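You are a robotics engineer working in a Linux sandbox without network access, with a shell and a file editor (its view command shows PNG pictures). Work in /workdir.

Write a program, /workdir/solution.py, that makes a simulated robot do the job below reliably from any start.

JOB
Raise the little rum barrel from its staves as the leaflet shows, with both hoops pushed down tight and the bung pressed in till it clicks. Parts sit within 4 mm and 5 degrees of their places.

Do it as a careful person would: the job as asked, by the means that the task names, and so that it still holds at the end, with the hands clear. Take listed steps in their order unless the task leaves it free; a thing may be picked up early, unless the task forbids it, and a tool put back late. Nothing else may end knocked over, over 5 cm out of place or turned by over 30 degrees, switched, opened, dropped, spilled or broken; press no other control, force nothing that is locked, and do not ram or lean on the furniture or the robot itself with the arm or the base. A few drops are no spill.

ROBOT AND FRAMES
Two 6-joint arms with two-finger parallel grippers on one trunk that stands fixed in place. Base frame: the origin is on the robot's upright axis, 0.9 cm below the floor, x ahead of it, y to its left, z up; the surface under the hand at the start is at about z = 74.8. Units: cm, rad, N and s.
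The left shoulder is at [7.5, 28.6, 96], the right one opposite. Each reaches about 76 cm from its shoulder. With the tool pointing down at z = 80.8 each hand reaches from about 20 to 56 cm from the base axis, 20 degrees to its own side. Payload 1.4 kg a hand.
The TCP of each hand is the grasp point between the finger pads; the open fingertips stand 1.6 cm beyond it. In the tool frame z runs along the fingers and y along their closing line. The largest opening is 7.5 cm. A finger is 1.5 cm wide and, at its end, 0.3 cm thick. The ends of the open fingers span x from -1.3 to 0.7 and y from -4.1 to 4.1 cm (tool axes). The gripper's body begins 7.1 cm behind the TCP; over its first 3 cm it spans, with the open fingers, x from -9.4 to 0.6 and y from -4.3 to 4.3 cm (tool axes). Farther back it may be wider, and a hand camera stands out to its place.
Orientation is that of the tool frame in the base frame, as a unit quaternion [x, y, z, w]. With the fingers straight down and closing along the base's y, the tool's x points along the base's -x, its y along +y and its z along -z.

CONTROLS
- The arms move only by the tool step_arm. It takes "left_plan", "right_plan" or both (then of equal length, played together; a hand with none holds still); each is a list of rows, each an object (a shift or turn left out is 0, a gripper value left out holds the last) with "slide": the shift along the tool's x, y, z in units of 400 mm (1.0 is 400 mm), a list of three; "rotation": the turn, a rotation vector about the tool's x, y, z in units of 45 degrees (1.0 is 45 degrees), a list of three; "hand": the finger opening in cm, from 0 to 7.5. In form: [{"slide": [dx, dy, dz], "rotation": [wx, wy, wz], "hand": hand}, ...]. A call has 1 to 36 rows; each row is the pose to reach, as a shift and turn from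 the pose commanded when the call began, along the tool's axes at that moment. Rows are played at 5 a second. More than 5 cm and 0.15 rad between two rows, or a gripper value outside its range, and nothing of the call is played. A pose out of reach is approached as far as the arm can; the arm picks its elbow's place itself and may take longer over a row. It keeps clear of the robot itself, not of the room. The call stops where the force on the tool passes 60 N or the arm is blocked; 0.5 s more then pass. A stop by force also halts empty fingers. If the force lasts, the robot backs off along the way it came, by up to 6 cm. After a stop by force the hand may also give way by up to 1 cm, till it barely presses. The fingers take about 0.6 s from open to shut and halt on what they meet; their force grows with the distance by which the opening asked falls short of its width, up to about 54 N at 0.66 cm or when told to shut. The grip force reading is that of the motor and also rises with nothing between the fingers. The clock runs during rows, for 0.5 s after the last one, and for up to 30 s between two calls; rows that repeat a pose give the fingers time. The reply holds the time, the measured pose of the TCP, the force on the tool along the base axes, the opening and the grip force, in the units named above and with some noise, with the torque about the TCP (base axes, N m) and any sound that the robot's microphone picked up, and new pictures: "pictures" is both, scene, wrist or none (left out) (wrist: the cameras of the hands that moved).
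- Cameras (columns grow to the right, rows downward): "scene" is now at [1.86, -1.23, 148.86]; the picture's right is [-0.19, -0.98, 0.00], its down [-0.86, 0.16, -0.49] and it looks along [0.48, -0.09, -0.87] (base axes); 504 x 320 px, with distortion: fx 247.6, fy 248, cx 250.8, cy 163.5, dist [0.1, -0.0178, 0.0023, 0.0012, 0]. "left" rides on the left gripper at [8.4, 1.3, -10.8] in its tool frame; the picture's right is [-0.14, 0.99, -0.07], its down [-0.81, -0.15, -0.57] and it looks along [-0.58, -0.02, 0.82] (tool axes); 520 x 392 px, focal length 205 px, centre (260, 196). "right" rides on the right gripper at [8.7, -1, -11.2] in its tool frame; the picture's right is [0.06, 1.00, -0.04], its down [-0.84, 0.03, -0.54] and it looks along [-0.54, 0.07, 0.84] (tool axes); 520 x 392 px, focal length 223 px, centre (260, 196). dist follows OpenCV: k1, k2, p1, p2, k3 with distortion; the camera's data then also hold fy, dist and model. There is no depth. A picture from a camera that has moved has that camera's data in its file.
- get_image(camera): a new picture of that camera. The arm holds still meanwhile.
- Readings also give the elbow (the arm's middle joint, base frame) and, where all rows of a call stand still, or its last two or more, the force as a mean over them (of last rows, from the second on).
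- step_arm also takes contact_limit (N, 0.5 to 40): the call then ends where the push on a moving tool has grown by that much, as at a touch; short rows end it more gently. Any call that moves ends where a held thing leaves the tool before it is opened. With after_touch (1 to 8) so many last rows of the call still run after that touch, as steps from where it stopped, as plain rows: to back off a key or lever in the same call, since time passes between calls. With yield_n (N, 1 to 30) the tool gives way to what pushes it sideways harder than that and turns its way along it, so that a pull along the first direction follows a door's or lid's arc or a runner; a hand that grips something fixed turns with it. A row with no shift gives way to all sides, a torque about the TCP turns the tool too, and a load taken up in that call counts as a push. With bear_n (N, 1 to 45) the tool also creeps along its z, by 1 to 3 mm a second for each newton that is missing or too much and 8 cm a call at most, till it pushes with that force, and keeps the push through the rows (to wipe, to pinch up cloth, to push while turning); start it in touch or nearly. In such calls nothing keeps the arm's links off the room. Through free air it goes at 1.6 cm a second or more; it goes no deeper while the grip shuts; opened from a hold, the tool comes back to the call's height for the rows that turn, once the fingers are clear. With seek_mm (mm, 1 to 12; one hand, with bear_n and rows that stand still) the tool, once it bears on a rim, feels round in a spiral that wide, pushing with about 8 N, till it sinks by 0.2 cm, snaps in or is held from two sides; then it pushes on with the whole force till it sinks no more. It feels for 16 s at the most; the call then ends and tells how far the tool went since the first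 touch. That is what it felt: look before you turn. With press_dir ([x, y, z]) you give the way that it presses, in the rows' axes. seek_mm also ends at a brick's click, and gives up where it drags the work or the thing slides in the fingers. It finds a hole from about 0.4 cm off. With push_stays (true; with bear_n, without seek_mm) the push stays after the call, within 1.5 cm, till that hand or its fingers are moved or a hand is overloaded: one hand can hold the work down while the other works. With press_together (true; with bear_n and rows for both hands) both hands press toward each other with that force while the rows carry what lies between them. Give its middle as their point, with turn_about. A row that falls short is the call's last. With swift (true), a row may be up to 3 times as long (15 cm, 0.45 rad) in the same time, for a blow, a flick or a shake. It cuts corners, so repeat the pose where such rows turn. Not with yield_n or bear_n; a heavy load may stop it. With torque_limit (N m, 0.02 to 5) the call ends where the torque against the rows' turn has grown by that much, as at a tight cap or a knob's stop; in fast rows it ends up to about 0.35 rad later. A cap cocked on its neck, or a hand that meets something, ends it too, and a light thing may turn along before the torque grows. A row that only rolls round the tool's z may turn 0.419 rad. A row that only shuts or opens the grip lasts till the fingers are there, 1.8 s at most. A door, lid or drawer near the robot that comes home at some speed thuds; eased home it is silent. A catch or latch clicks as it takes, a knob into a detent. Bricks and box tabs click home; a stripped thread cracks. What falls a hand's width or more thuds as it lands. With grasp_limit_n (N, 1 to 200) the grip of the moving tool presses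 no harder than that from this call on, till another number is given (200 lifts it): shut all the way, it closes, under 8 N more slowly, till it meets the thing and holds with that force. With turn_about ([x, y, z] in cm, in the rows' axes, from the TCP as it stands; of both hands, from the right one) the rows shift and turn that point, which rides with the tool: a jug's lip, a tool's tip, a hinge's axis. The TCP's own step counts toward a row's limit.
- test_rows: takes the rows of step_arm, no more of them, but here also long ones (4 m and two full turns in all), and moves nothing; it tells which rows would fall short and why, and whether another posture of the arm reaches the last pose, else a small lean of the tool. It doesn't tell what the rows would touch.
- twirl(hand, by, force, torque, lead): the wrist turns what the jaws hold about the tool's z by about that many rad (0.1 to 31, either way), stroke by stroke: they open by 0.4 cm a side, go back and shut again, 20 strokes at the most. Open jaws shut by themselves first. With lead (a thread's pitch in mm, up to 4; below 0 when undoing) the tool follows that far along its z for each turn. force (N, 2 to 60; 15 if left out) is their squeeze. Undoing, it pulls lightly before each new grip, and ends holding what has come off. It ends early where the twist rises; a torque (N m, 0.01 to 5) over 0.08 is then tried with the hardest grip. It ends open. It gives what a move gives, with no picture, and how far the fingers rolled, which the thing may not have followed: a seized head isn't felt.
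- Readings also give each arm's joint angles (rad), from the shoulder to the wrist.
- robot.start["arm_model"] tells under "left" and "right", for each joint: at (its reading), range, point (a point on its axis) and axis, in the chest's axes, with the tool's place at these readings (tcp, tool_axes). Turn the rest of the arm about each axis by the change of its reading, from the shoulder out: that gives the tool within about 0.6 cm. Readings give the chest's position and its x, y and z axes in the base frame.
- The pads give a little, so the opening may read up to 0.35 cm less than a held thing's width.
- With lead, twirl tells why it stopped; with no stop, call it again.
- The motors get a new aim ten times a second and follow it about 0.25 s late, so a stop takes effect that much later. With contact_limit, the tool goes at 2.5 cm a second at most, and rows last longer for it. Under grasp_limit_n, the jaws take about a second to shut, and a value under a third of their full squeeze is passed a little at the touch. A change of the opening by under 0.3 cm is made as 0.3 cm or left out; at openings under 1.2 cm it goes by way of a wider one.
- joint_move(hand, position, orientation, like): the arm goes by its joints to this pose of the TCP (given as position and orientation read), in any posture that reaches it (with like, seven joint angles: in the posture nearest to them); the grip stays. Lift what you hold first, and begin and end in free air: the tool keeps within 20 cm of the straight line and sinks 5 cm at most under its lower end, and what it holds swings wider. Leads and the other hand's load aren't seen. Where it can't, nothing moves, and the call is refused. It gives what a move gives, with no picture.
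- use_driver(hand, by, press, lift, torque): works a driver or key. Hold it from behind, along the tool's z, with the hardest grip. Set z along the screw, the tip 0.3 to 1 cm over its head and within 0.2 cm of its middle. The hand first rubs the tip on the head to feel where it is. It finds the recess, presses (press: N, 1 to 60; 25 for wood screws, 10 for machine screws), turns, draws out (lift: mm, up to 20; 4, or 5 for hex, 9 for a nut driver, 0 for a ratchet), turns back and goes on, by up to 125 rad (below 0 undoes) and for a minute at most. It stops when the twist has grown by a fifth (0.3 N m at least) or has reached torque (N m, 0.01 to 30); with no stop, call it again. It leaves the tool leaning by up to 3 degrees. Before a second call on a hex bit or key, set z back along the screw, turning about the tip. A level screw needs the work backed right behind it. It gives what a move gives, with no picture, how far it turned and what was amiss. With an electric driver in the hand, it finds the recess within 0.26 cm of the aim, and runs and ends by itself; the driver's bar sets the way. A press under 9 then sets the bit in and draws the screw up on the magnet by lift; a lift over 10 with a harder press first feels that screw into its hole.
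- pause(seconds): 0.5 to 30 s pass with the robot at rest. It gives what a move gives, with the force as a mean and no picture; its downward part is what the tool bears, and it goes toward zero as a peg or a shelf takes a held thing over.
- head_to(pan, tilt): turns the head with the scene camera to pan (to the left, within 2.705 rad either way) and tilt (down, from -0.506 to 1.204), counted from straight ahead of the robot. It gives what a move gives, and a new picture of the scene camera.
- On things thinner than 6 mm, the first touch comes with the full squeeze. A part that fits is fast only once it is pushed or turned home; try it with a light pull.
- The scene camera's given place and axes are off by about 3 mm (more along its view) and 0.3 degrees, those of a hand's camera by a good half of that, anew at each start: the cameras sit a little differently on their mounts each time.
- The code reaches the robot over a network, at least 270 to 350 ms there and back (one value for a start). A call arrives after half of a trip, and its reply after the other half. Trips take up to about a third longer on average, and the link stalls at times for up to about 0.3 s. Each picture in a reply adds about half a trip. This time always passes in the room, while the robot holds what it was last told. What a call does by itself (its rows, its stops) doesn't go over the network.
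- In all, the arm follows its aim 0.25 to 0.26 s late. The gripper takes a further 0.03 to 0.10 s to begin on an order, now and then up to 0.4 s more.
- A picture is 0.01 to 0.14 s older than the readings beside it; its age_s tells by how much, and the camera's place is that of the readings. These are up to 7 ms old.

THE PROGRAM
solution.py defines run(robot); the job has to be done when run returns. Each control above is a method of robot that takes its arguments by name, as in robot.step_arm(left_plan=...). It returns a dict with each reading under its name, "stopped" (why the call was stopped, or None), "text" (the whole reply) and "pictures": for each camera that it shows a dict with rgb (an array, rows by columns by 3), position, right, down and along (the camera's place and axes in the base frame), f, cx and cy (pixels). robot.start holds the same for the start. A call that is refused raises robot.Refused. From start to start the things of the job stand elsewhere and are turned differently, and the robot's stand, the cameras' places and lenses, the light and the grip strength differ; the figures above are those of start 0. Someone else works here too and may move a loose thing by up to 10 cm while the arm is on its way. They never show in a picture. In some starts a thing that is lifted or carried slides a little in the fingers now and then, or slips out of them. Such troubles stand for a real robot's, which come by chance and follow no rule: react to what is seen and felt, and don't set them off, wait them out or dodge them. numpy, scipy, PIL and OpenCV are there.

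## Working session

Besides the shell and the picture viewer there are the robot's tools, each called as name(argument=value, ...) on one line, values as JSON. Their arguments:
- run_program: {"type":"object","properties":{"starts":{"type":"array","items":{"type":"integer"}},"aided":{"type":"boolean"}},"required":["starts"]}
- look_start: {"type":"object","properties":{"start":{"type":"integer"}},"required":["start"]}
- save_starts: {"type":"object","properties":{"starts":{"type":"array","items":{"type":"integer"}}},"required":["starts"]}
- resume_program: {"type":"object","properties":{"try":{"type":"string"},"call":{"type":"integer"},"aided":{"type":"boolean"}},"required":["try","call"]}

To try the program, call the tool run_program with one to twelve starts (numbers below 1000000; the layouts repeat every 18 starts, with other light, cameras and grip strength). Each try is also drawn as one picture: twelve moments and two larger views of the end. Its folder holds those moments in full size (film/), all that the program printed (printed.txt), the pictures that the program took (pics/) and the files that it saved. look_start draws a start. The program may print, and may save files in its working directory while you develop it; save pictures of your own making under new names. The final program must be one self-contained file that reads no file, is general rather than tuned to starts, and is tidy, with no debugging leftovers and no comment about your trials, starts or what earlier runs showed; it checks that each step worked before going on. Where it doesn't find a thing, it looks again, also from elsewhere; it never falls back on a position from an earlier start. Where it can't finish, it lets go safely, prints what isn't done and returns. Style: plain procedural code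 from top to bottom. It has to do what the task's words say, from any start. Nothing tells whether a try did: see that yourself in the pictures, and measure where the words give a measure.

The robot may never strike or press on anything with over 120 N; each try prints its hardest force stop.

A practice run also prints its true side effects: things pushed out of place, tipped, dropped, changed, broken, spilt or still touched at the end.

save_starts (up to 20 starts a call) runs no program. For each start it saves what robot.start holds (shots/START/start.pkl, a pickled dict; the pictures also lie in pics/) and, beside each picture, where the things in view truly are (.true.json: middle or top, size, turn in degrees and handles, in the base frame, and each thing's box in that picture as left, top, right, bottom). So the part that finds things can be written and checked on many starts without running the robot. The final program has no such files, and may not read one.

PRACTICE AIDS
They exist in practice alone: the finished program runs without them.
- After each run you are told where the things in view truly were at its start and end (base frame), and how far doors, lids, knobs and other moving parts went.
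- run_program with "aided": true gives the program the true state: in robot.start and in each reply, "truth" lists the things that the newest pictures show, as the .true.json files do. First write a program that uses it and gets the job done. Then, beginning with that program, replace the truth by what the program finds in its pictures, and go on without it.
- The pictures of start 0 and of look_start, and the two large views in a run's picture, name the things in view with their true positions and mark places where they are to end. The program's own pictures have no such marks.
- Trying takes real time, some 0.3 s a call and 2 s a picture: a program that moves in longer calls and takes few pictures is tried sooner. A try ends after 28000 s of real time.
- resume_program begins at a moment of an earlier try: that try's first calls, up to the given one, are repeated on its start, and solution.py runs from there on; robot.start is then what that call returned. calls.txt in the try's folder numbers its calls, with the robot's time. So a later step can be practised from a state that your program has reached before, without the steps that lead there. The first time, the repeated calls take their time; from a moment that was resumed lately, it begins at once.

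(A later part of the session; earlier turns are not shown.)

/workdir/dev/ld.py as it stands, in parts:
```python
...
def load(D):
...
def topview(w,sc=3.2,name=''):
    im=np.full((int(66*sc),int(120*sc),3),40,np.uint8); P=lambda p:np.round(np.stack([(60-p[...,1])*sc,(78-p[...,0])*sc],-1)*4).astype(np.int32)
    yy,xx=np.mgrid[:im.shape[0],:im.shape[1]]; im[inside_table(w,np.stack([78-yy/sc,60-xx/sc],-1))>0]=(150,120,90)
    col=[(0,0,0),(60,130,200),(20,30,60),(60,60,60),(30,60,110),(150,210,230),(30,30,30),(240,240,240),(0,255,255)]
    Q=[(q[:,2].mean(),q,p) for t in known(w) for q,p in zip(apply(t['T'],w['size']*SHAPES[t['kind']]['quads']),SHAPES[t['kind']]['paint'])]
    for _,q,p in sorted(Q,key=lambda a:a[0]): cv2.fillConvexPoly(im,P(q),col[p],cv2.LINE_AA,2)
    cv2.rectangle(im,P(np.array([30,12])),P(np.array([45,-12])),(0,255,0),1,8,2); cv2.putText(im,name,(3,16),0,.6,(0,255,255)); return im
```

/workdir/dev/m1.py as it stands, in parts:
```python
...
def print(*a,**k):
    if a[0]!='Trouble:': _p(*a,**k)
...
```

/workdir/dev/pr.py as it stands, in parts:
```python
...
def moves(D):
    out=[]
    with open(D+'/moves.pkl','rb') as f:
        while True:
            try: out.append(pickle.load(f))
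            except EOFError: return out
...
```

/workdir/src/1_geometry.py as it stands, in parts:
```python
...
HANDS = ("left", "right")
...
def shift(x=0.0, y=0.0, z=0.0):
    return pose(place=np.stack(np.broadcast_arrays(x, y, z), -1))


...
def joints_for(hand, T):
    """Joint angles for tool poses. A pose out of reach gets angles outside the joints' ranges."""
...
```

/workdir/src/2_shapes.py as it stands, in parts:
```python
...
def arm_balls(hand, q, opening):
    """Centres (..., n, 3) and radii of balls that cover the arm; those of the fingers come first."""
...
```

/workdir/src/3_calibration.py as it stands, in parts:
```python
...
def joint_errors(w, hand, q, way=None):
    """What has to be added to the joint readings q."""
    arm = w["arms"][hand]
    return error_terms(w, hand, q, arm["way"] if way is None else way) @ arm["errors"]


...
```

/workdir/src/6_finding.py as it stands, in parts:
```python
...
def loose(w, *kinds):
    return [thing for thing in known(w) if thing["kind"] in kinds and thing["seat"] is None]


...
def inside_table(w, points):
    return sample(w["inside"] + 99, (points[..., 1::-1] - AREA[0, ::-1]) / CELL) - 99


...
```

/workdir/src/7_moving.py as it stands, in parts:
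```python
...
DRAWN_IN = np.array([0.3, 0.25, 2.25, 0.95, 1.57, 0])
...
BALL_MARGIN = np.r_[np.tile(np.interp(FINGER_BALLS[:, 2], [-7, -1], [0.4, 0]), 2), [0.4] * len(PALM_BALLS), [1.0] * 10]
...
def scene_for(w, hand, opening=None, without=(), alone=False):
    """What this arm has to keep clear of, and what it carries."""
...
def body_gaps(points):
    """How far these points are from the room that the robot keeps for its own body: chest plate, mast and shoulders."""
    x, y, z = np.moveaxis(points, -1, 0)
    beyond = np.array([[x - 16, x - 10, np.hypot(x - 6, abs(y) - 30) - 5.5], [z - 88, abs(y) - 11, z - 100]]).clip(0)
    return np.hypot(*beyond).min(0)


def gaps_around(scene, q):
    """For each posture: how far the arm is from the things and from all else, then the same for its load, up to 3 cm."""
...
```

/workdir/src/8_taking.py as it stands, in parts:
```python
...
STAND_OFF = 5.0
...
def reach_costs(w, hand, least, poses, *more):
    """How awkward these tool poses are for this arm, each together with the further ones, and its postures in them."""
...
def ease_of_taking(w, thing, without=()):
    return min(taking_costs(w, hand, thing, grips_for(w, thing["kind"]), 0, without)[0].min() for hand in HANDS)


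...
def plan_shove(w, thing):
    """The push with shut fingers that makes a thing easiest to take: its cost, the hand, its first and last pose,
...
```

```bash
cd /workdir && n=$(grep -n "stayed 1.4" runs/048_start114/log.txt | cut -d: -f1); sed -n "$((n-32)),$((n+28))p" runs/048_start114/log.txt | cut -c1-190
```

```text
936   tip 4 6.70 0.13
937      . r [36.73 -4.44 91.57] op 0.00 F [-2  0  6] e [ 3  2 -3 10 -3  0]
937   tip 6 6.71 0.18
938      . r [36.7  -4.5  91.51] op 0.00 F [ 2  2 10] e [ 2 -7 11 -3 -2  1]
938   tip 9 6.72 0.21
939      . r [36.65 -4.54 91.46] op 0.00 F [-3 -1 14] e [ 3  1 -1 13 -3  1]
939   tip 13 6.76 0.27
940      . r [36.53 -4.66 91.39] op 0.00 F [-1  1 20] e [ 3 -6  8 10 -3  1]
940   tip 19 6.83 0.39
941      . r [36.35 -4.84 90.83] op 0.00 F [-1  1 25] e [ 3 12 -1 28 -3  1]
941   tip 25 6.96 0.01
943      . r [36.65 -4.57 95.5 ] op 0.00 F [-2 -1 -2] e [-1 -3  5  1 -5 -3]
943   off seat wide hoop -0.08 [-0.11 -0.06] [-0.56 -0.01] 0.86
945   inspect 1 0.85 0.85 [-0.01 -0.02 -0.02 -0.19  0.11  0.21]
945     look lr oak  75/114 foot 93/145 tap  70/100 oak  43/128 wide 86/105
945   off seat wide hoop 0.09 [ 0.14 -0.18] [ 0.01 -0.18] 0.86
945 SNAP pressed real 2238 s, clock 1622, cpu 138, size 1.023
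945   off seat wide hoop 0.09 [ 0.14 -0.18] [ 0.01 -0.18] 0.86
945   off seat wide hoop 0.09 [ 0.14 -0.18] [ 0.01 -0.18] 0.86
945 press wide hoop right [ 0.64 -0.77  0.01] [ 0.12  0.09 -0.99] 0.35
946      . l [ 32.63  42.8  106.57] op 0.95 F [ 1  0 -2] e [ 5 -4 -2  5  8  5]
948      . r [ 39.16 -10.05  98.52] op 0.00 F [-5 -3 -2] e [  246  -258   214  -126    48 -1657]
949      . r [ 46.91 -11.43  94.98] op 0.00 F [-6 -2 -2] e [  7   4 -12   1  -5   5]
951      . l [54.95  0.93 98.07] op 0.95 F [-7  1  0] e [ -60  -96   52   39   98 -140]
952      . l [54.09 -2.53 96.6 ] op 0.95 F [-2  1  0] e [ -2   2 -15  12   2 -14]
955     look lr oak  59/134 wide 72/93 oak  53/80 oak  71/141 foot 84/145
956      . r [ 46.9  -11.52  94.95] op 0.00 F [4 2 6] e [ -1 -20 -13   6 -19  -3]
958     look lr oak  59/132 wide 80/93 oak  55/85 oak  73/131 foot 84/146
958   steer right miss 1.39 [ 0.32  0.44 -1.28] [-1.76  0.94 -0.19] [-0.06 -0.16 -0.3 ]
959      . r [ 46.93 -11.53  94.9 ] op 0.00 F [-1  0  7] e [ -1 -24 -15   4 -25   0]
961     look lr oak  61/127 wide 82/94 oak  56/85 oak  79/126 foot 84/146
961   steer right miss 1.35 [ 0.31  0.46 -1.23] [-2.28  1.19 -0.18] [-0.12 -0.3  -0.3 ]
961 TROUBLE the right hand stayed 1.4 cm off its aim 4 ['attempt', 'fit_hoop', 'press', 'steer']
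961 SNAP step wide hoop real 2314 s, clock 1665, cpu 140, size 1.023
962      . l [ 36.52  40.31 106.25] op 0.95 F [ 0  0 -1] e [ 63  96 -79  -9 -88 133]
963      . l [ 32.7   42.85 106.62] op 0.95 F [4 2 3] e [  4   1 -10  10   3   0]
965      . r [ 46.74 -11.5   99.86] op 0.00 F [-5 -1 -3] e [ 1 -5 11 -1 -5  1]
966      . r [ 32.62 -42.86 106.39] op 0.00 F [ 5 -2  3] e [ 2 -5  5 -1  3  3]
967   off seat wide hoop -0.11 [-0.07 -0.01] [-0.8  -0.24] 0.83
967   off seat wide hoop -0.11 [-0.07 -0.01] [-0.8  -0.24] 0.83
967   off seat wide hoop -0.11 [-0.07 -0.01] [-0.8  -0.24] 0.83
967   off seat wide hoop -0.11 [-0.07 -0.01] [-0.8  -0.24] 0.83
967 press wide hoop right [-0.93  0.37 -0.01] [ 0.06  0.13 -0.99] 0.35
968      . r [37.09 -4.69 94.39] op 0.00 F [-2 -2 -1] e [-3  3  4 -7  0 -3]
970      . l [32.36  5.27 89.26] op 0.95 F [1 1 2] e [ 3 -7  5 12  8  0]
973     look lr oak  71/117 foot 93/144 tap  76/98 oak  54/123 wide 85/100
974      . r [36.96 -4.59 93.51] op 0.00 F [2 4 2] e [-2 -1 -3  2 -2 -1]
976     look lr oak  74/120 foot 93/144 tap  76/94 oak  68/122 wide 85/101
976   steer right miss 0.02 [-0.01  0.01 -0.01] [-0.14 -0.02 -0.05] [0. 0. 0.]
977      . r [36.96 -4.6  92.39] op 0.00 F [0 0 2] e [-1  0 -4  3 -3  0]
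979     look lr oak  76/120 foot 94/143 tap  74/88 oak  70/121 wide 89/98
979   steer right miss 0.10 [-0.06 -0.04 -0.06] [-0.06 -0.09  0.05] [0. 0. 0.]
980      . r [36.84 -4.63 91.63] op 0.00 F [-1  1  4] e [ 0 -7 -4 10 -5 -2]
981      . r [36.83 -4.69 91.63] op 0.00 F [-2 -1  0] e [ 1 -3  4  2 -4  1]
981   tip 2 6.53 0.06
982      . r [36.78 -4.69 91.59] op 0.00 F [-4 -1  2] e [ 1 -1  2  6 -7 -2]
982   tip 4 6.59 0.08
983      . r [36.74 -4.68 91.56] op 0.00 F [-1  0  5] e [ 1 -2  2  8 -8 -2]
983   tip 6 6.63 0.12
984      . r [36.74 -4.71 91.54] op 0.00 F [-2  0  8] e [ 2  0 -1 11 -7  3]
984   tip 9 6.62 0.19
```

```bash
cd /workdir && for s in 111 120 122 123 112; do echo == $s; grep -B2 -E "TROUBLE.*stayed" runs/048_start$s/log.txt | grep -E "steer|TROUBLE" | sed -E "s/'attempt', //; s/'//g" | cut -c1-160; done; grep -E "press .* hoop|TROUBLE|off seat" runs/048_start111/log.txt | uniq | tail -62 | cut -c1-110
```

```text
== 111
1073   steer left miss 0.93 [ 0.2  -0.25 -0.87] [1.12 0.14 0.16] [ 0.05  0.1  -0.3 ]
1073 TROUBLE the left hand stayed 0.9 cm off its aim 4 [fit_hoop, press, steer]
1099   steer left miss 1.80 [ 0.28 -0.55 -1.69] [2.43 0.83 0.01] [ 0.13  0.3  -0.3 ]
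1099 TROUBLE the left hand stayed 1.8 cm off its aim 4 [fit_hoop, press, steer]
1168   steer left miss 1.64 [ 0.19 -0.41 -1.58] [2.35 0.99 0.15] [ 0.21  0.3  -0.3 ]
1168 TROUBLE the left hand stayed 1.6 cm off its aim 4 [fit_hoop, press, steer]
1194   steer left miss 1.53 [ 0.05 -0.43 -1.47] [2.33 0.37 0.09] [-0.08  0.3  -0.3 ]
1194 TROUBLE the left hand stayed 1.5 cm off its aim 4 [fit_hoop, press, steer]
1261   steer left miss 1.60 [ 0.1  -0.52 -1.51] [2.72 0.3  0.13] [-0.19  0.3  -0.3 ]
1261 TROUBLE the left hand stayed 1.6 cm off its aim 4 [fit_hoop, press, steer]
1287   steer left miss 1.58 [ 0.15 -0.4  -1.52] [2.41 0.69 0.09] [ 0.15  0.3  -0.3 ]
1287 TROUBLE the left hand stayed 1.6 cm off its aim 4 [fit_hoop, press, steer]
1412   steer right miss 1.45 [ 0.32  0.62 -1.27] [-2.2   1.57 -0.13] [-0.23 -0.3  -0.3 ]
1412 TROUBLE the right hand stayed 1.4 cm off its aim 4 [fit_hoop, press, steer]
== 120
1047   steer right miss 2.07 [ 0.19  1.24 -1.64] [-4.05  1.29  0.61] [-0.3 -0.3 -0.3]
1047 TROUBLE the right hand stayed 2.1 cm off its aim 4 [fit_hoop, press, steer]
1073   steer left miss 1.90 [ 0.15  1.04 -1.58] [-3.78  0.84  0.1 ] [-0.3  0.3 -0.3]
1073 TROUBLE the left hand stayed 1.9 cm off its aim 4 [fit_hoop, press, steer]
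== 122
179   steer right miss 2.11 [-1.34 -0.08 -1.63] [ 2.24 -0.34  0.84] [-0.02  0.17 -0.3 ]
179 TROUBLE the right hand stayed 2.1 cm off its aim 6 [raise_stave, bring, fetch, pass_on, steer]
== 123
1022   steer right miss 1.95 [ 0.36  0.34 -1.89] [-1.6   2.19 -0.17] [ 0.22 -0.3  -0.3 ]
1022 TROUBLE the right hand stayed 2.0 cm off its aim 4 [fit_hoop, press, steer]
== 112
126   steer left miss 0.88 [-0.06  0.02 -0.88] [-0.04  0.19 -0.07] [-0.02  0.02 -0.3 ]
126 TROUBLE the left hand stayed 0.9 cm off its aim 8 [raise_stave, bring, fetch, pick_up, take, approach, steer]
1173   off seat wide hoop 0.43 [ 0.07 -0.08] [ 0.79 -4.41] 0.83
1173 press wide hoop left [ 0.78  0.62 -0.  ] [ 0.1  -0.13 -0.99] 0.35
1194 TROUBLE the left hand stayed 1.5 cm off its aim 4 ['attempt', 'fit_hoop', 'press', 'steer']
1240   off seat wide hoop 0.42 [ 0.02 -0.02] [ 0.4  -4.09] 0.81
1240 press wide hoop left [0.78 0.62 0.  ] [ 0.1  -0.12 -0.99] 0.35
1261 TROUBLE the left hand stayed 1.6 cm off its aim 4 ['attempt', 'fit_hoop', 'press', 'steer']
1266   off seat wide hoop 0.42 [ 0.07 -0.06] [ 0.62 -4.13] 0.79
1266 press wide hoop left [ 0.78  0.62 -0.  ] [ 0.1  -0.12 -0.99] 0.35
1287 TROUBLE the left hand stayed 1.6 cm off its aim 4 ['attempt', 'fit_hoop', 'press', 'steer']
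1335   off seat wide hoop 0.41 [0.   0.02] [ 0.34 -3.87] 0.85
1335 press wide hoop left [0.78 0.62 0.  ] [ 0.1  -0.12 -0.99] 0.35
1363   off seat wide hoop 0.39 [ 0.02 -0.08] [ 0.67 -4.1 ] 0.78
1365   off seat wide hoop -0.07 [-0.06 -0.06] [1.13 0.05] 0.73
1365 press wide hoop right [-0.92  0.38 -0.01] [ 0.06  0.13 -0.99] 0.35
1395   off seat wide hoop -0.09 [0.02 0.03] [1.01 0.17] 0.87
1397   off seat wide hoop -0.08 [0.08 0.07] [0.4  0.09] 0.82
1397 press wide hoop right [ 0.41 -0.91  0.01] [ 0.14  0.05 -0.99] 0.35
1412 TROUBLE the right hand stayed 1.4 cm off its aim 4 ['attempt', 'fit_hoop', 'press', 'steer']
1417   off seat wide hoop -0.12 [0.06 0.14] [0.46 0.68] 0.88
1417 press wide hoop right [-0.92  0.38 -0.01] [ 0.06  0.13 -0.99] 0.35
1446   off seat wide hoop -0.10 [0.07 0.14] [0.69 0.5 ] 0.82
1448   off seat wide hoop -0.03 [0.11 0.15] [-0.2  -0.51] 0.81
1448 press wide hoop right [ 0.81 -0.59  0.01] [ 0.1   0.12 -0.99] 0.35
1482   off seat wide hoop -0.11 [-0.01  0.09] [-0.31  0.41] 0.82
1484   off seat wide hoop -0.07 [-0.02  0.09] [-0.6  0.7] 0.83
1484 press wide hoop left [-0.8  -0.6  -0.01] [ 0.09 -0.12 -0.99] 0.35
1517   off seat wide hoop -0.07 [0.02 0.19] [-0.33  0.46] 0.77
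1519   off seat wide hoop -0.11 [0.02 0.14] [-0.32  0.63] 0.79
1524   off seat head -16.54 [-14.15  -9.36] [-0.01  0.46] 0.91
1558   off seat head 1.36 [ 0.3  -0.45] [-5.89  6.32] 0.67
1561   off seat head 0.62 [-0.16  0.13] [-5.39  6.1 ] 0.55
1564   off seat head 0.47 [-0.24  0.14] [-4.67  4.38] 0.49
1567   off seat head 0.16 [-0.23  0.21] [-1.45  1.82] 0.60
1570   off seat head 0.04 [-0.08  0.12] [0.32 0.22] 0.49
1573   off seat head 0.06 [-0.06  0.12] [-0.24 -0.31] 0.53
1576   off seat head 0.05 [-0.06  0.13] [-0.18 -0.31] 0.53
1578   off seat head 0.04 [-0.04  0.08] [ 0.28 -0.05] 0.71
1582   off seat small hoop -16.60 [-37.15  12.87] [0.61 0.56] 0.00
1585 TROUBLE the small hoop is not where it was thought to be 9 ['attempt', 'fit_hoop', 'bring', 'fetch', 'pic
1650   off seat small hoop -16.58 [-40.71   7.48] [-0.04  0.27] 0.69
1687   off seat small hoop 1.06 [-0.03  0.02] [0.24 0.08] 0.82
1690   off seat small hoop 0.98 [0.01 0.05] [0.68 0.11] 0.81
1693   off seat small hoop 0.95 [0.02 0.07] [ 0.55 -0.06] 0.83
1696   off seat small hoop 0.89 [0.03 0.07] [0.04 0.17] 0.83
1699   off seat small hoop 0.99 [0.05 0.15] [-0.21 -0.11] 0.83
1701   off seat small hoop 0.84 [-0.04  0.09] [-0.41  0.06] 0.83
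1701 press small hoop right [ 0.4  -0.91  0.  ] [ 0.14  0.06 -0.99] 0.00
1725   off seat small hoop 0.88 [-0.01  0.13] [-0.05 -0.27] 0.74
1727   off seat small hoop -0.02 [0.03 0.1 ] [0.4  0.13] 0.74
1727 press small hoop right [-0.79  0.61 -0.01] [ 0.1   0.12 -0.99] 0.00
1752   off seat small hoop -0.03 [0.05 0.07] [ 0.59 -0.08] 0.85
1754   off seat small hoop -0.16 [0.06 0.07] [ 1.2  -0.29] 0.77
1754 press small hoop left [ 0.37  0.93 -0.  ] [ 0.14 -0.06 -0.99] 0.00
1785   off seat small hoop -0.05 [0.03 0.02] [ 0.26 -0.27] 0.85
1787   off seat small hoop -0.13 [0.03 0.05] [-0.55 -0.73] 0.80
1791   off seat bung -17.54 [23.67 -2.63] [-2.03 -0.44] 0.00
1861   off seat bung 1.16 [ 0.05 -0.12] [0.16 0.19] 0.64
1864   off seat bung 1.02 [ 0.05 -0.14] [0.2  0.33] 0.55
1867   off seat bung 0.60 [ 0.09 -0.11] [-0.05  0.89] 0.54
1870   off seat bung 0.77 [ 0.11 -0.02] [-0.08  0.58] 0.54
1899   off seat bung -0.37 [ 0.07 -0.02] [0.71 0.36] 0.41
1901   off seat bung 0.04 [0.08 0.06] [-1.72  0.25] 0.71
```

```bash
cd /workdir && n=$(grep -n "small hoop is not where" runs/048_start114/log.txt | cut -d: -f1); sed -n "$((n-42)),$((n+8))p" runs/048_start114/log.txt | cut -c1-170
```

```text
1171 SNAP laid on real 3093 s, clock 2025, cpu 160, size 1.023
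1171   off seat small hoop 0.25 [0.07 0.49] [-1.88  9.15] 0.59
1171   off seat small hoop 0.25 [0.07 0.49] [-1.88  9.15] 0.59
1171 press small hoop right [-0.4   0.92 -0.  ] [ 0.27  0.12 -0.95] 0.00
1172      . l [ 32.48  42.76 106.49] op 3.83 F [4 1 2] e [ 2 -7  2  4  3 -3]
1174      . r [39.65 -3.26 97.87] op 0.20 F [-1 -2 -4] e [ -4  14  12  25 -17   3]
1176      . l [38.29  8.17 93.64] op 3.83 F [0 1 2] e [-3 -5  9  3  7 -2]
1179     look lr oak  46/69 oak  41/75 foot 80/168 head 60/120 smal 18/232
1180      . r [39.8  -2.98 96.9 ] op 0.20 F [ 1  1 -1] e [ -2  21  -7  29 -16   1]
1182     look lr oak  50/68 oak  45/76 foot 79/166 head 81/110 smal 21/222
1182   steer right miss 1.08 [0.03 0.83 0.69] [-2.69  0.02 -0.22] [0.25 0.11 0.46]
1183      . r [40.12 -2.7  97.71] op 0.20 F [-1 -3 -4] e [ -1   9   1  15 -13   1]
1185     look lr oak  55/71 oak  40/77 foot 80/169 head 74/119 smal 23/223
1185   steer right miss 0.18 [-0.04  0.17  0.01] [-1.67 -0.16 -0.1 ] [0.25 0.11 0.47]
1186      . r [39.99 -2.84 96.37] op 0.20 F [5 5 0] e [  1   8   9  14 -11   1]
1188     look lr oak  56/68 oak  46/74 foot 80/164 head 80/102 smal 24/215
1188   steer right miss 0.51 [0.02 0.44 0.25] [-2.16  0.03 -0.14] [0.3  0.15 0.58]
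1189      . r [40.   -2.8  96.37] op 0.20 F [ 0 -2 -4] e [ -1   9  13  12 -14   2]
1191     look lr oak  59/68 oak  42/75 foot 80/166 head 80/103 smal 24/213
1191   steer right miss 0.42 [0.02 0.37 0.2 ] [-2.16 -0.05 -0.11] [0.3  0.18 0.69]
1192      . r [40.03 -2.66 96.69] op 0.20 F [-2 -2 -4] e [  1   6  10  10 -13   0]
1194     look lr oak  61/68 oak  45/74 foot 81/166 head 82/105 smal 22/212
1194   steer right miss 0.17 [-0.07  0.14 -0.07] [-1.76 -0.06 -0.21] [0.3  0.18 0.69]
1195      . r [39.8  -2.99 95.81] op 0.20 F [4 4 2] e [-1 -6 -3 22 -7  3]
1196      . r [39.81 -2.98 95.76] op 0.20 F [-2 -3  1] e [ 0 -4  3 18 -5 -1]
1196   tip 2 4.78 0.94
1197      . r [39.8  -2.98 95.72] op 0.20 F [0 0 4] e [-1 -6  5 15 -6 -1]
1197   tip 4 4.79 0.96
1198      . r [39.79 -2.92 95.67] op 0.20 F [-2 -2  7] e [ 0  2 -7 25 -8  4]
1198   tip 6 4.84 0.97
1199      . r [39.77 -2.92 95.64] op 0.20 F [ 0 -1 10] e [ -2  -5   3  16 -10   1]
1199   tip 9 4.86 1.03
1200      . r [39.77 -2.92 95.59] op 0.20 F [-3 -4 13] e [ 1 -1 -2 22 -9  3]
1200   tip 13 4.85 1.10
1201      . r [39.62 -3.07 95.37] op 0.20 F [ 0  0 21] e [ 0 -6 10 18 -9  1]
1201   tip 19 4.82 1.06
1202      . r [39.51 -3.14 94.82] op 0.20 F [-2 -2 24] e [ -1   7   1  33 -11   5]
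1202   tip 25 4.83 0.69
1204      . r [39.41 -3.22 98.64] op 0.20 F [-5 -3 -5] e [-1 12 13 14 -9  1]
1204   off seat small hoop 0.21 [-0.1   0.54] [-2.76  9.47] 0.22
1206   inspect 27 0.29 0.50 [-0.11  0.01  0.   -0.15  0.56 -0.45]
1206     look lr oak  64/70 oak  43/77 foot 83/179 head 63/139 smal 30/227
1206 TROUBLE the small hoop is not where it was thought to be 6 ['attempt', 'fit_hoop', 'press', 'find_on_barrel', 'confirm', 'give_up_on']
1206 SNAP step small hoop real 3248 s, clock 2081, cpu 163, size 1.023
1207      . l [ 32.51  42.93 106.43] op 3.83 F [ 2 -1 -2] e [-6  1 -5  4 -3 -5]
1209      . r [ 32.62 -42.63 105.97] op 0.20 F [ 1 -1 -1] e [  0   6   5   7 -10   3]
1211      . l [ 34.75  29.69 101.94] op 0.00 F [2 3 2] e [-1 -3 -2  3  6 -4]
1214      . l [26.34 37.03 97.43] op 0.00 F [-3  0 -2] e [  2  10 -10   8   3   6]
1217      . l [ 40.47  10.13 100.17] op 0.00 F [0 2 1] e [-1  5 -3  6 -2  3]
1220      . l [50.91  6.21 99.72] op 0.00 F [-5  4 -2] e [-1 -1  5 -4 -4 -2]
1223      . l [ 45.65  38.93 100.21] op 0.00 F [ 6 -2  2] e [ 0  2 -3  5 -1  3]
```

```bash
cd /workdir && awk '$1>=1150 && $1<=1171' runs/048_start114/log.txt | cut -c1-170; cat dev/lk.py | head -30; python dev/lk.py 48_114 3 1 1166l 1166r 1171l 1171r 1179l 1179r
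```

```text
1151     look lr *smal 85/283 oak  63/84 oak  70/106 head 81/68 foot 86/218
1151   steer right miss 0.10 [ 0.04  0.05 -0.03] [-0.16  0.5   0.18] [0.12 0.09 0.49]
1152      . r [41.8  -1.34 95.23] op 0.20 F [6 4 1] e [  3   4  15 -10   0   5]
1154     look lr *smal 84/251 oak  60/73 oak  68/96 head 77/71 foot 87/229
1154   steer right miss 0.24 [-0.07  0.04 -0.18] [-0.04  0.83 -0.14] [0.12 0.09 0.49]
1155      . r [41.81 -1.38 95.17] op 0.20 F [-1  0 -3] e [ 2  7  0  6 -1  2]
1157     look lr *smal 84/254 oak  58/71 oak  67/97 head 78/71 foot 87/227
1157   steer right miss 0.18 [-0.03 -0.03  0.12] [-0.2   0.69 -0.06] [0.12 0.09 0.49]
1157   off seat small hoop 1.14 [0.03 0.04] [-0.62 -0.35] 0.85
1158      . r [41.69 -1.36 94.72] op 0.20 F [2 1 1] e [  1   1  14 -10  -2  -2]
1160     look lr *smal 82/238 oak  66/72 oak  71/97 head 78/73 foot 85/233
1160   off seat small hoop 0.76 [ 0.05 -0.04] [-0.15 -0.34] 0.83
1160   off seat small hoop 0.76 [ 0.05 -0.04] [-0.15 -0.34] 0.83
1161      . r [41.63 -1.2  94.35] op 0.20 F [3 1 6] e [  2   4  10 -10  -9   0]
1163     look lr *smal 81/234 oak  65/71 oak  73/96 head 76/72 foot 87/235
1163   off seat small hoop 0.40 [ 0.09 -0.17] [-0.25 -0.51] 0.82
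1163   off seat small hoop 0.40 [ 0.09 -0.17] [-0.25 -0.51] 0.82
1164      . r [41.56 -1.12 94.3 ] op 0.20 F [-3 -2  8] e [  2  -5  13 -14 -14   2]
1166     look lr *smal 80/233 oak  63/71 oak  68/97 head 76/72 foot 85/232
1166   off seat small hoop 0.38 [ 0.1  -0.19] [-0.01 -0.32] 0.80
1168      . r [41.71 -0.99 94.55] op 0.81 F [2 1 0] e [  2 -10  17 -24 -21   3]
1169      . r [41.08 -1.96 95.38] op 0.81 F [ 1  2 -7] e [  3  42  21 -28  10  -9]
1169   off seat small hoop 0.49 [ 0.04 -0.24] [ 0.2  -0.18] 0.80
1171   inspect 27 0.52 0.60 [ 0.16  0.02  0.   -0.12 -0.6  -0.13]
1171     look lr oak  13/82 oak  15/108 head 8/63 foot 55/256 smal 59/221
1171 SNAP laid on real 3093 s, clock 2025, cpu 160, size 1.023
1171   off seat small hoop 0.25 [0.07 0.49] [-1.88  9.15] 0.59
1171   off seat small hoop 0.25 [0.07 0.49] [-1.88  9.15] 0.59
1171 press small hoop right [-0.4   0.92 -0.  ] [ 0.27  0.12 -0.95] 0.00
# lk.py run cols scale call[l|r][:x0,y0,x1,y1] ...
exec(open('/workdir/dev/ld.py').read())
def load_look(D,n):
    d=pickle.load(open(f'{D}/looks/{n}.pkl','rb')); w=dict(d,dice=np.random.default_rng(0),dbg=[]); w['doubt']=w['doubt'].astype(float); V=[]; w['inside']=d['inside'].astype(np.float32) if 'inside' in d else pickle.load(open(glob.glob(D+'/snap*')[0],'rb'))['inside']
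    for v in d['views']:
        calls=[int(l.split()[0]) for l in open(D+'/calls.txt') if 'get_image' in l]; F=sorted(glob.glob(D+'/pics/*.png'),key=lambda f:int(f.split('/')[-1].split('_')[0]))
        rgb=cv2.imread(F[calls.index(v['call']-int(os.environ.get('K',0)))-len(calls)])[...,::-1]
        V.append(new_view(w,v['hand'],dict(rgb=rgb,f=v['f'],cx=v['centre'][0]+.5,cy=v['centre'][1]+.5))|v)
    return w,V
def rundir(s): 
    a=s.split('_'); return sorted(glob.glob('/workdir/runs/%03d_*%s'%(int(a[0]),'start'+a[1] if len(a)>1 else '')))[0]
if __name__=='__main__':
    D=rundir(sys.argv[1]); ims=[]; sc=float(sys.argv[3])
    for a in sys.argv[4:]:
        a,_,crop=a.partition(':'); n=int(a.rstrip('lr-')); w,V=load_look(D,n)
        for v in V:
            if a.rstrip('-')[-1] in 'lr' and v['hand'][0]!=a.rstrip('-')[-1]: continue
            im=dev_overlay(w,v,sc) if a[-1]!='-' else cv2.resize(v['rgb'][...,::-1],None,fx=sc,fy=sc,interpolation=cv2.INTER_CUBIC)
            if crop: c=[int(sc*int(x)) for x in crop.split(',')]; im=im[c[1]:c[3],c[0]:c[2]].copy()
            cv2.putText(im,str(n)+v['hand'][0],(3,14),0,.5,(0,255,255)); ims.append(im)
    sheet(ims,int(sys.argv[2]))
```

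View /workdir/pics/m.png

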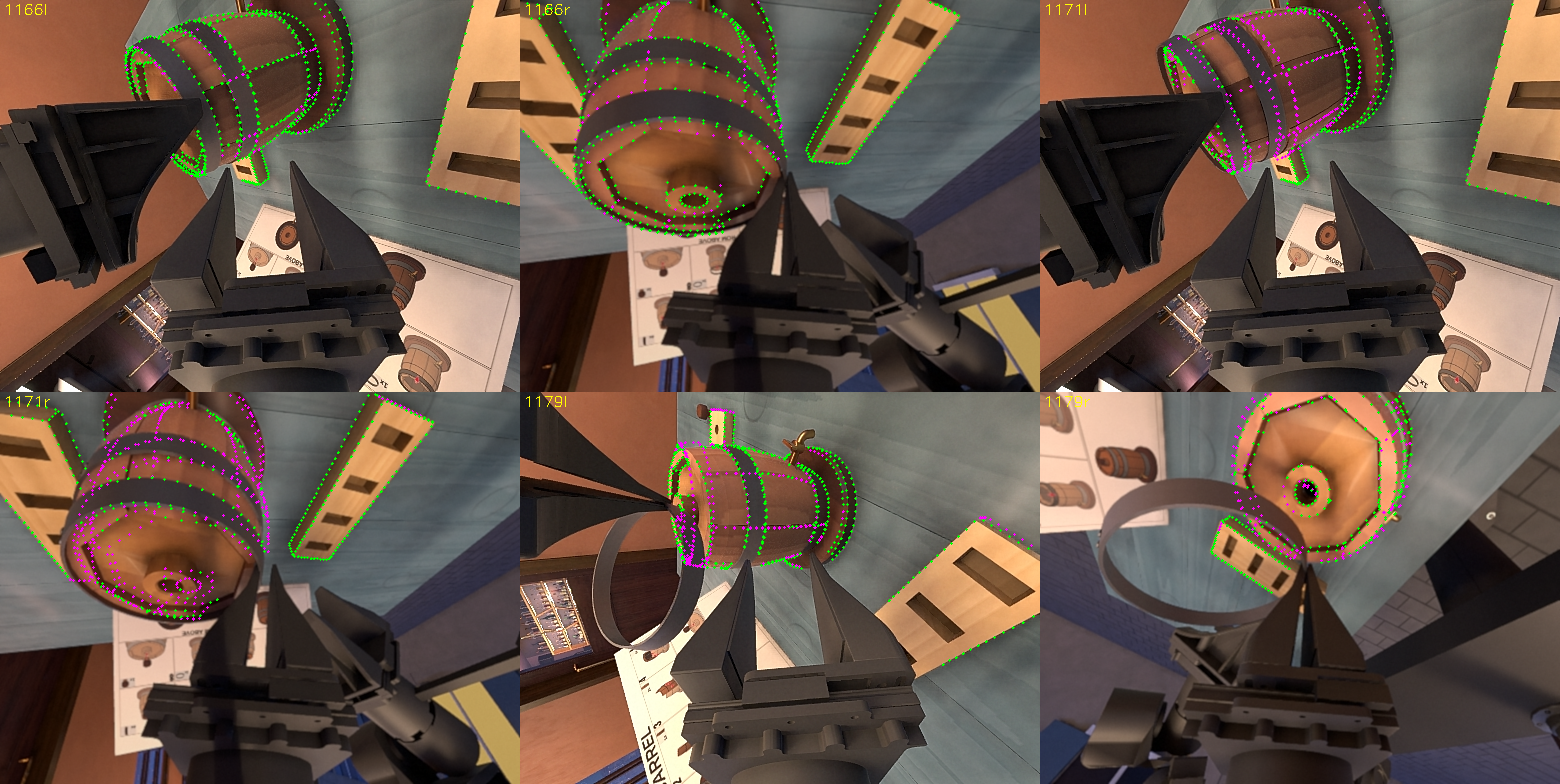

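```bash
cd /workdir && cat > dev/t1.py <<'E'
import glob,re
for D in sorted(glob.glob('runs/04[468]_*')):
    L=open(D+'/log.txt').read().split('\n')
    for i,l in enumerate(L):
        if 'SNAP laid on' in l and 'small' in L[i+1]:
            seq={}
            for m in L[i-24:i+2]:
                if 'off seat small' in m:
                    n=[float(x) for x in re.findall(r'-?\d+\.?\d*',m)]
                    if n[1]>-5: seq[int(n[0])]='%.2f/%.0f'%(n[1],(n[4]**2+n[5]**2)**.5)
            mv=[m for m in L[i-6:i] if ' . ' in m][-2:]
            z=[[float(x) for x in re.findall(r'-?\d+\.?\d*',m)][1:4] for m in mv]
            print(D[5:],*seq.values(),'back %.1f'%sum((a-b)**2 for a,b in zip(*z))**.5, re.findall(r'F \[.*?\]',mv[-1]))
E
python dev/t1.py; grep -n "GROOVE_HEIGHT\b.*=\|STAVE_END.*=\|^HOOPS\|STAVE_SECTIONS =" -A1 src/2_shapes.py | head; grep -n "FINGER_BALLS =" -B1 -A8 src/2_shapes.py
```

```text
044_start72 1.28/0 1.18/1 1.14/1 1.07/1 1.19/1 0.88/2 back 3.4 ['F [-1  0 -4]']
044_start76 1.12/0 1.07/0 0.95/1 0.62/0 0.84/0 0.47/1 back 3.4 ['F [4 2 1]']
044_start78 1.27/0 1.24/0 1.20/0 1.12/1 1.25/1 1.08/1 back 3.4 ['F [ 1  2 -1]']
044_start80 1.17/0 1.12/1 0.53/3 0.27/3 0.49/2 0.55/4 back 3.2 ['F [5 6 0]']
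044_start83 1.11/0 1.08/1 0.91/1 0.86/1 1.01/1 0.87/1 back 3.3 ['F [ 3 -2  0]']
044_start84 1.19/0 0.88/1 0.80/1 0.73/0 0.92/0 0.56/1 back 3.2 ['F [ 0 -1 -2]']
044_start85 1.20/0 1.19/0 1.13/1 1.03/1 1.20/0 1.00/1 back 3.2 ['F [-1  0 -2]']
044_start86 1.20/0 1.14/0 1.03/1 0.97/2 1.07/2 0.96/2 back 3.4 ['F [ 0  1 -2]']
044_start89 1.23/0 1.23/0 1.21/0 1.22/0 1.34/0 1.18/1 back 3.3 ['F [ 0 -1 -3]']
046_start100 1.22/0 1.21/0 1.15/0 1.10/1 1.39/1 1.12/1 back 3.3 ['F [ 5 -5  1]']
046_start102 1.09/1 0.99/0 0.89/0 0.52/0 0.64/0 0.44/1 back 3.5 ['F [3 2 0]']
046_start106 1.14/0 1.14/0 1.09/1 0.75/3 0.81/2 1.08/1 back 3.1 ['F [-2  0 -3]']
046_start92 1.15/0 1.03/1 1.00/1 0.75/1 0.93/1 0.75/1 back 3.3 ['F [ 0  1 -3]']
046_start93 1.15/0 1.10/0 1.03/1 0.49/2 0.57/2 0.59/3 back 3.3 ['F [ 0  1 -2]']
046_start94 1.18/0 1.15/0 1.11/0 1.10/0 1.27/0 1.06/1 back 3.2 ['F [3 3 1]']
046_start97 1.06/0 0.97/0 0.86/1 0.86/0 1.01/0 0.77/1 back 3.2 ['F [ 0 -1 -3]']
046_start98 1.27/0 1.20/1 1.17/1 1.17/1 1.37/1 1.16/0 back 3.4 ['F [4 3 0]']
046_start99 1.22/0 1.19/0 1.15/0 1.07/1 1.38/2 1.03/1 back 3.4 ['F [5 5 1]']
048_start109 1.00/0 0.92/0 0.85/1 0.82/0 0.99/0 0.79/1 back 3.2 ['F [ 0  0 -2]']
048_start110 1.24/0 1.15/0 0.96/2 0.92/2 1.07/2 0.93/1 back 3.2 ['F [-1  0 -3]']
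048_start111 1.06/0 0.98/1 0.95/1 0.89/0 0.99/0 0.84/0 back 3.1 ['F [-2  0 -2]']
048_start112 1.10/0 0.88/0 0.86/1 0.83/1 1.13/2 0.80/1 back 3.3 ['F [2 4 0]']
048_start114 1.14/1 0.76/0 0.40/1 0.38/0 0.49/0 0.25/9 back 1.4 ['F [ 1  2 -7]']
048_start115 1.01/0 1.00/0 0.90/0 0.64/1 0.76/1 0.58/1 back 3.3 ['F [ 0  0 -3]']
048_start116 1.00/0 0.98/1 0.46/3 0.26/3 0.45/3 0.37/5 back 3.4 ['F [2 2 0]']
048_start119 1.08/0 1.12/0 1.10/0 1.10/0 1.18/0 1.09/0 back 3.2 ['F [-1  1 -2]']
048_start120 1.06/1 1.02/1 0.97/1 0.89/2 1.10/2 0.91/2 back 3.2 ['F [ 1  0 -2]']
048_start122 1.22/0 1.20/0 1.16/1 1.08/2 1.16/2 1.08/1 back 3.3 ['F [ 0 -2 -3]']
048_start123 1.12/0 1.11/0 1.12/0 1.00/1 1.16/1 1.01/1 back 3.4 ['F [-1  0 -2]']
76:STAVE_SECTIONS = np.array([[-7.86, 4.31, 5.5], [-6.67, 4.31, 5.77], [-5.2, 4.75, 6.05], [-3.5, 5.07, 6.31],
77-                           [-1.8, 5.23, 6.49], [0, 5.27, 6.58], [1.4, 5.21, 6.58], [2.76, 5.08, 6.5], [2.76, 5.08, 6.37],
--
79:STAVE_RADIUS, STAVE_END, STAVE_LEDGE, STAVE_STEP = 6.0, 7.86, 6.28, 2.76
80-TAP_POINTS = np.array([[1.2, 0, -3.2], [2.05, 0, -3.3], [2.05, 0, -2.5], [2.05, 0, -1.6], [3.0, 0, -3.25], [3.6, 0, -3.9]])
81:GROOVE_HEIGHT, BAND_HEIGHT = 2.15, 4.92
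82-BLOCK_SLOTS = (-8.25, -2.75, 2.75, 8.25)
83:HOOPS = {"wide hoop": (6.55, 6.27, 1.76), "small hoop": (6.07, 5.69, 1.48)}   # lower radius, upper radius, height
84-
149-
150:FINGER_BALLS = finger_balls()
151-PALM_BALLS = np.array([(x, y, -8.3, 2.0) for x in (-7.7, -4.4, -1.1) for y in (-2.9, 0, 2.9)]
152-                      + [(-4.4, 0, -12, 3.2), (-4.4, 0, -16.6, 3.6), (2.5, 0, -10.6, 1.2), (5.2, 0, -11.3, 1.2),
153-                         (9.0, 0, -12.0, 3.0)])
154-
155-
156-def arm_balls(hand, q, opening):
157-    """Centres (..., n, 3) and radii of balls that cover the arm; those of the fingers come first."""
158-    T, points, axes = arm_frames(hand, q)
```

```bash
cd /workdir && cat > dev/t1.py <<'E'
exec(open('/workdir/dev/ld.py').read())
import re
for D in sorted(glob.glob('runs/0[34]*_*')):
    if not os.path.exists(D+'/moves.pkl'): continue
    txt=open(D+'/log.txt').read().split('\n')
    hits={int(l.split()[0]):l for l in txt if "robot's body" in l and l.split()[0].isdigit()}
    if not hits: continue
    f=open(D+'/moves.pkl','rb'); k=0
    while True:
        try: m=pickle.load(f)
        except EOFError: break
        if m['n'] in hits and k<5:
            k+=1
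            q=joints_for(m['hand'],m['cmd']); c,r=arm_balls(m['hand'],q,7.5); g=body_gaps(c)-r-BALL_MARGIN
            T=m['cmd']
            print(D[5:],m['n'],m['hand'],'gap %.2f'%g.min(),g.argmin()-len(g),c[g.argmin()],T[:3,3],'x',T[:3,0],'z',T[:3,2],re.findall(r'row \d+:|short by [\d.]+ cm',hits[m['n']])[-2:])
E
python dev/t1.py
```

```text
037_start18 1297 right gap 4.27 -2 [ 16.24 -22.25 105.66] [41.22 -8.37 81.79] x [ 0.18 -0.98  0.05] z [-0.08 -0.07 -0.99] ['row 4:', 'short by 0.0 cm']
039_start27 1172 left gap 4.22 -2 [ 15.42  22.18 106.29] [36.97  6.98 79.85] x [ 0.5   0.86 -0.11] z [-0.22  0.01 -0.98] ['row 8:', 'short by 0.0 cm']
041_start54 93 right gap 1.25 -26 [ 14.2  -30.51 100.31] [ 17.36 -23.63  99.64] x [-0.89  0.45 -0.04] z [ 0.34  0.62 -0.71] ['row 18:', 'short by 1.0 cm']
041_start54 146 right gap 1.25 -26 [ 14.2  -30.51 100.31] [ 17.36 -23.63  99.64] x [-0.89  0.45 -0.04] z [ 0.34  0.62 -0.71] ['row 18:', 'short by 1.1 cm']
041_start54 198 right gap 1.25 -26 [ 14.2  -30.51 100.31] [ 17.36 -23.63  99.64] x [-0.89  0.45 -0.04] z [ 0.34  0.62 -0.71] ['row 18:', 'short by 1.2 cm']
041_start54 255 right gap 1.25 -26 [ 14.2  -30.41 100.31] [ 17.27 -23.49  99.64] x [-0.9   0.44 -0.04] z [ 0.33  0.62 -0.71] ['row 18:', 'short by 1.2 cm']
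041_start54 310 right gap 1.25 -26 [ 14.2  -30.51 100.31] [ 17.35 -23.62  99.64] x [-0.89  0.45 -0.04] z [ 0.34  0.62 -0.71] ['row 18:', 'short by 0.9 cm']
041_start59 564 right gap -0.89 -58 [16.59 -9.68 86.47] [21.47 -8.72 80.73] x [-0.12 -0.94 -0.31] z [ 0.01  0.31 -0.95] ['row 7:', 'short by 1.1 cm']
041_start59 772 right gap -1.48 -58 [ 15.95 -16.37  86.51] [ 20.76 -16.82  80.63] x [-0.12 -0.99 -0.07] z [-0.01  0.07 -1.  ] []
041_start59 1155 right gap -1.48 -58 [ 15.46 -14.92  87.46] [ 18.5  -13.78  80.58] x [-0.21 -0.93 -0.29] z [-0.26  0.34 -0.9 ] ['row 31:', 'short by 0.4 cm']
041_start59 1159 right gap -1.48 -60 [ 15.52 -10.07  85.96] [ 17.57 -12.85  77.88] x [-0.22 -0.93 -0.28] z [-0.27  0.34 -0.9 ] ['row 4:', 'short by 0.8 cm']
041_start59 1163 right gap -0.98 -58 [ 16.5  -10.71  86.44] [21.44 -9.73 80.74] x [-0.12 -0.94 -0.31] z [ 0.02  0.32 -0.95] []
047_start76 132 right gap -1.97 -11 [17.43 13.24 85.32] [27.05  7.05 75.61] x [-0.88  0.41 -0.21] z [ 0.14 -0.21 -0.97] ['row 4:', 'short by 0.4 cm']
047_start76 133 right gap -1.97 -11 [17.43 13.24 85.32] [27.05  7.05 75.61] x [-0.88  0.41 -0.21] z [ 0.14 -0.21 -0.97] ['row 1:', 'short by 0.0 cm']
047_start76 135 right gap -1.97 -11 [17.43 13.24 85.32] [27.05  7.05 75.61] x [-0.88  0.41 -0.21] z [ 0.14 -0.21 -0.97] ['row 1:', 'short by 0.0 cm']
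047_start76 137 right gap -1.97 -11 [17.43 13.24 85.32] [27.05  7.05 75.61] x [-0.88  0.41 -0.21] z [ 0.14 -0.21 -0.97] ['row 1:', 'short by 0.0 cm']
047_start76 151 right gap -2.79 -11 [16.02 11.54 88.61] [28.32 11.06 80.04] x [-0.81  0.57 -0.14] z [ 0.42  0.39 -0.82] ['row 7:', 'short by 0.5 cm']
048_start113 890 right gap 0.22 -58 [ 17.69 -11.89  83.77] [ 21.62 -14.6   77.85] x [-0.18 -0.95  0.27] z [-0.14 -0.24 -0.96] ['row 5:', 'short by 0.6 cm']
048_start113 947 right gap 0.02 -58 [ 17.5  -12.46  81.87] [ 21.45 -15.24  76.  ] x [-0.19 -0.94  0.27] z [-0.13 -0.25 -0.96] ['row 1:', 'short by 0.6 cm']
048_start113 1048 right gap 0.02 -58 [ 17.49 -12.49  81.9 ] [ 21.44 -15.19  75.99] x [-0.17 -0.95  0.27] z [-0.14 -0.25 -0.96] ['row 1:', 'short by 0.4 cm']
048_start113 1115 right gap 2.69 -35 [ 14.35 -32.75  94.46] [ 17.3  -29.07  95.16] x [-0.77  0.49  0.41] z [ 0.04  0.68 -0.73] ['row 30:', 'short by 0.9 cm']
048_start113 1172 right gap -0.13 -58 [17.35 -6.38 84.16] [21.54 -7.27 77.88] x [-0.2  -0.98 -0.04] z [-0.09  0.06 -0.99] ['row 2:', 'short by 0.6 cm']
048_start119 231 right gap 3.42 -32 [ 12.8  -37.1   96.74] [ 16.79 -33.29  96.31] x [-0.67  0.72  0.17] z [ 0.27  0.46 -0.85] ['row 21:', 'short by 0.4 cm']
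```

```bash
cd /workdir && cat > dev/t1.py <<'E'
exec(open('/workdir/dev/ld.py').read())
w=pickle.load(open('runs/048_start113/snap801.pkl','rb')); w['grips']={}
t=loose(w,'oak stave')[0]; print(t['T'], inside_table(w,t['T'][:3,3]), [joint_errors(w,h,DRAWN_IN) for h in HANDS])
for frame,stroke,res in shoves(w,t):
    print(frame[:3,3],frame[:3,0],stroke,res[:3,3],inside_table(w,res[:3,3]),ease_of_taking(w,t|{'T':res},[t]))
_sh=shoves
for k in range(len(list(_sh(w,t)))):
    shoves=lambda w,t:[list(_sh(w,t))[k]]
    p=plan_shove(w,t); print(k,p[:2])
cv2.imwrite('pics/m.png',topview(w,6))
E
python dev/t1.py
```

```text
[[  0.     1.    -0.09  21.93]
 [  0.04  -0.09  -0.99 -12.5 ]
 [ -1.     0.    -0.04  75.22]
 [  0.     0.     0.     1.  ]] 7.421875 [array([-0.03,  0.01, -0.03,  0.05, -0.02,  0.01]), array([-0.  , -0.  , -0.01,  0.02,  0.01, -0.04])]
[22.68 -4.34 74.42] [-0.09 -1.    0.  ] 4 [ 21.56 -16.48  75.22] 7.0625 3.7631135341672888
[22.68 -4.34 74.42] [-0.09 -1.    0.  ] 8 [ 21.2  -20.47  75.22] 6.992317 3.8823461797072563
[ 21.84 -13.5   76.06] [-0.09 -1.    0.  ] 8 [ 21.2  -20.47  75.22] 6.992317 3.8823461797073
[ 19.31 -12.26  74.42] [ 1.   -0.09  0.  ] 4 [ 25.91 -12.87  75.22] 11.40625 1.2755839416245929
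[ 19.31 -12.26  74.42] [ 1.   -0.09  0.  ] 8 [ 29.9  -13.23  75.22] 15.390625 2.46177033394198
[ 18.96 -17.75  74.42] [ 1.   -0.09  0.  ] 4.5 [ 21.93 -12.5   75.22] 7.421875 3.826101837148477
[19.99 -6.8  74.42] [ 1.   -0.09  0.  ] 4.5 [ 21.93 -12.5   75.22] 7.421875 inf
[ 22.93 -12.59  76.06] [ 1.   -0.09  0.  ] 8 [ 29.9  -13.23  75.22] 15.390625 2.46177033394198
[ 21.17 -20.75  74.42] [0.09 1.   0.  ] 4 [22.29 -8.52 75.22] 7.2999573 inf
[ 21.17 -20.75  74.42] [0.09 1.   0.  ] 8 [22.66 -4.54 75.22] 7.65625 inf
[ 22.02 -11.51  76.06] [0.09 1.   0.  ] 8 [22.66 -4.54 75.22] 7.65625 inf
[ 24.55 -12.74  74.42] [-1.    0.09  0.  ] 4 [ 17.95 -12.14  75.22] 3.453125 inf
[ 24.55 -12.74  74.42] [-1.    0.09  0.  ] 8 [ 13.96 -11.77  75.22] -1.03125 inf
[24.87 -7.25 74.42] [-1.    0.09  0.  ] 4.5 [ 21.93 -12.5   75.22] 7.421875 3.8261018371484803
[ 23.9  -18.21  74.42] [-1.    0.09  0.  ] 4.5 [ 21.93 -12.5   75.22] 7.421875 inf
[ 20.93 -12.41  76.06] [-1.    0.09  0.  ] 8 [ 13.96 -11.77  75.22] -1.03125 inf
0 (inf,)
1 (inf,)
2 (np.float64(14.2063456142881), 'right')
3 (inf,)
4 (inf,)
5 (inf,)
6 (inf,)
7 (inf,)
8 (inf,)
9 (inf,)
10 (inf,)
11 (inf,)
12 (inf,)
13 (inf,)
14 (inf,)
15 (inf,)
```

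View /workdir/pics/m.png

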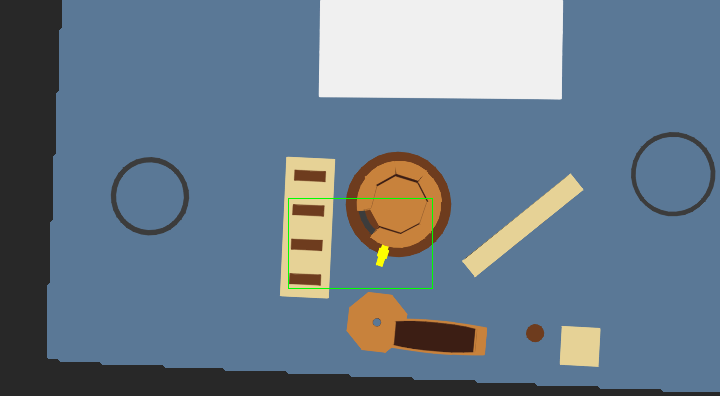

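```bash
cd /workdir && cat > dev/t1.py <<'E'
exec(open('/workdir/dev/ld.py').read())
w=pickle.load(open('runs/048_start113/snap801.pkl','rb')); w['grips']={}
t=loose(w,'oak stave')[0]
_sh=shoves; _tc=taking_costs
def taking_costs(w,hand,thing,grips,onward=0.0,without=(),gaps=(1.8,0.8)):
    if gaps==[0]:
        poses=thing['T']@grips['T']
        c,q=reach_costs(w,hand,0.02,poses,poses@shift(0,0,-STAND_OFF),shift(-1,0,3)@poses)
        sc=scene_for(w,hand,0,without,alone=True)
        ok=np.isfinite(c+onward)
        print(hand,'reach',np.isfinite(c).sum(),'onward',np.isfinite(onward).sum(),'both',ok.sum())
        if ok.any():
            g=gaps_around(sc,q[ok]); g5=gaps_around(sc,joints_for(hand,poses[ok]@shift(0,0,-5)))
            o=np.argsort(-np.minimum(g.min(1),g5.min(1)))[:4]
            for k in o: print('   ',g[k,:2],g5[k,:2],poses[ok][k,:3,2])
    return _tc(w,hand,thing,grips,onward,without,gaps)
for k in (2,3,7):
    shoves=lambda w,t:[list(_sh(w,t))[k]]
    p=plan_shove(w,t); print(k,p[:2])
E
python dev/t1.py; sed -n '/^def finger_balls/,/^FINGER_BALLS/p' src/2_shapes.py
```

```text
left reach 122 onward 0 both 0
right reach 141 onward 3 both 3
    [0.12 1.12] [1.48 3.  ] [-0.25  0.16 -0.96]
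    [0.04 1.09] [1.94 3.  ] [-0.25  0.16 -0.96]
    [-0.19  1.14] [0.94 3.  ] [-0.25  0.16 -0.96]
2 (np.float64(13.898359612939776), 'right')
left reach 129 onward 3 both 2
    [ 0.77 -1.26] [ 2.73 -0.  ] [-0.52 -0.25 -0.81]
    [ 0.69 -2.46] [ 2.7  -1.32] [-0.34 -0.47 -0.81]
right reach 202 onward 20 both 10
    [-0.07 -1.48] [ 3.   -0.98] [-0.16 -0.25 -0.96]
    [ 0.16 -1.48] [ 3.   -0.17] [-0.31 -0.27 -0.91]
    [ 0.19 -1.48] [ 3.   -1.47] [-0.16 -0.25 -0.96]
    [ 1.26 -1.48] [ 3.   -1.48] [-0.25  0.32 -0.91]
3 (inf,)
left reach 113 onward 2 both 2
    [ 0.45 -1.97] [ 3.   -1.77] [-0.31 -0.27 -0.91]
    [ 0.47 -2.85] [ 3.   -2.22] [-0.14 -0.38 -0.91]
right reach 206 onward 19 both 12
    [ 0.4  -2.11] [ 3.   -1.72] [-0.14 -0.38 -0.91]
    [ 0.35 -2.4 ] [ 3.   -2.25] [ 0.12 -0.27 -0.96]
    [ 0.37 -2.4 ] [ 3.   -1.26] [ 0. -0. -1.]
    [ 0.36 -2.4 ] [ 3.   -2.25] [ 0.12 -0.27 -0.96]
7 (inf,)
def finger_balls():
    balls = []
    for z, count in ((1.45, 3), (0.9, 3), (0.3, 4), (-0.4, 4), (-1.2, 4), (-2.1, 4), (-3.2, 3), (-4.4, 3), (-5.8, 3)):
        back, front, thick = (np.interp(z, FINGER_SECTIONS[:, 0], column) for column in FINGER_SECTIONS.T[1:])
        radius = max(thick / 2, 0.15)
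        balls += [(x, radius, z, radius) for x in np.linspace(back + radius, front - radius, count)]
    return np.array(balls + [(-8.2, 1.2, -6.9, 1.2)])


FINGER_BALLS = finger_balls()
```

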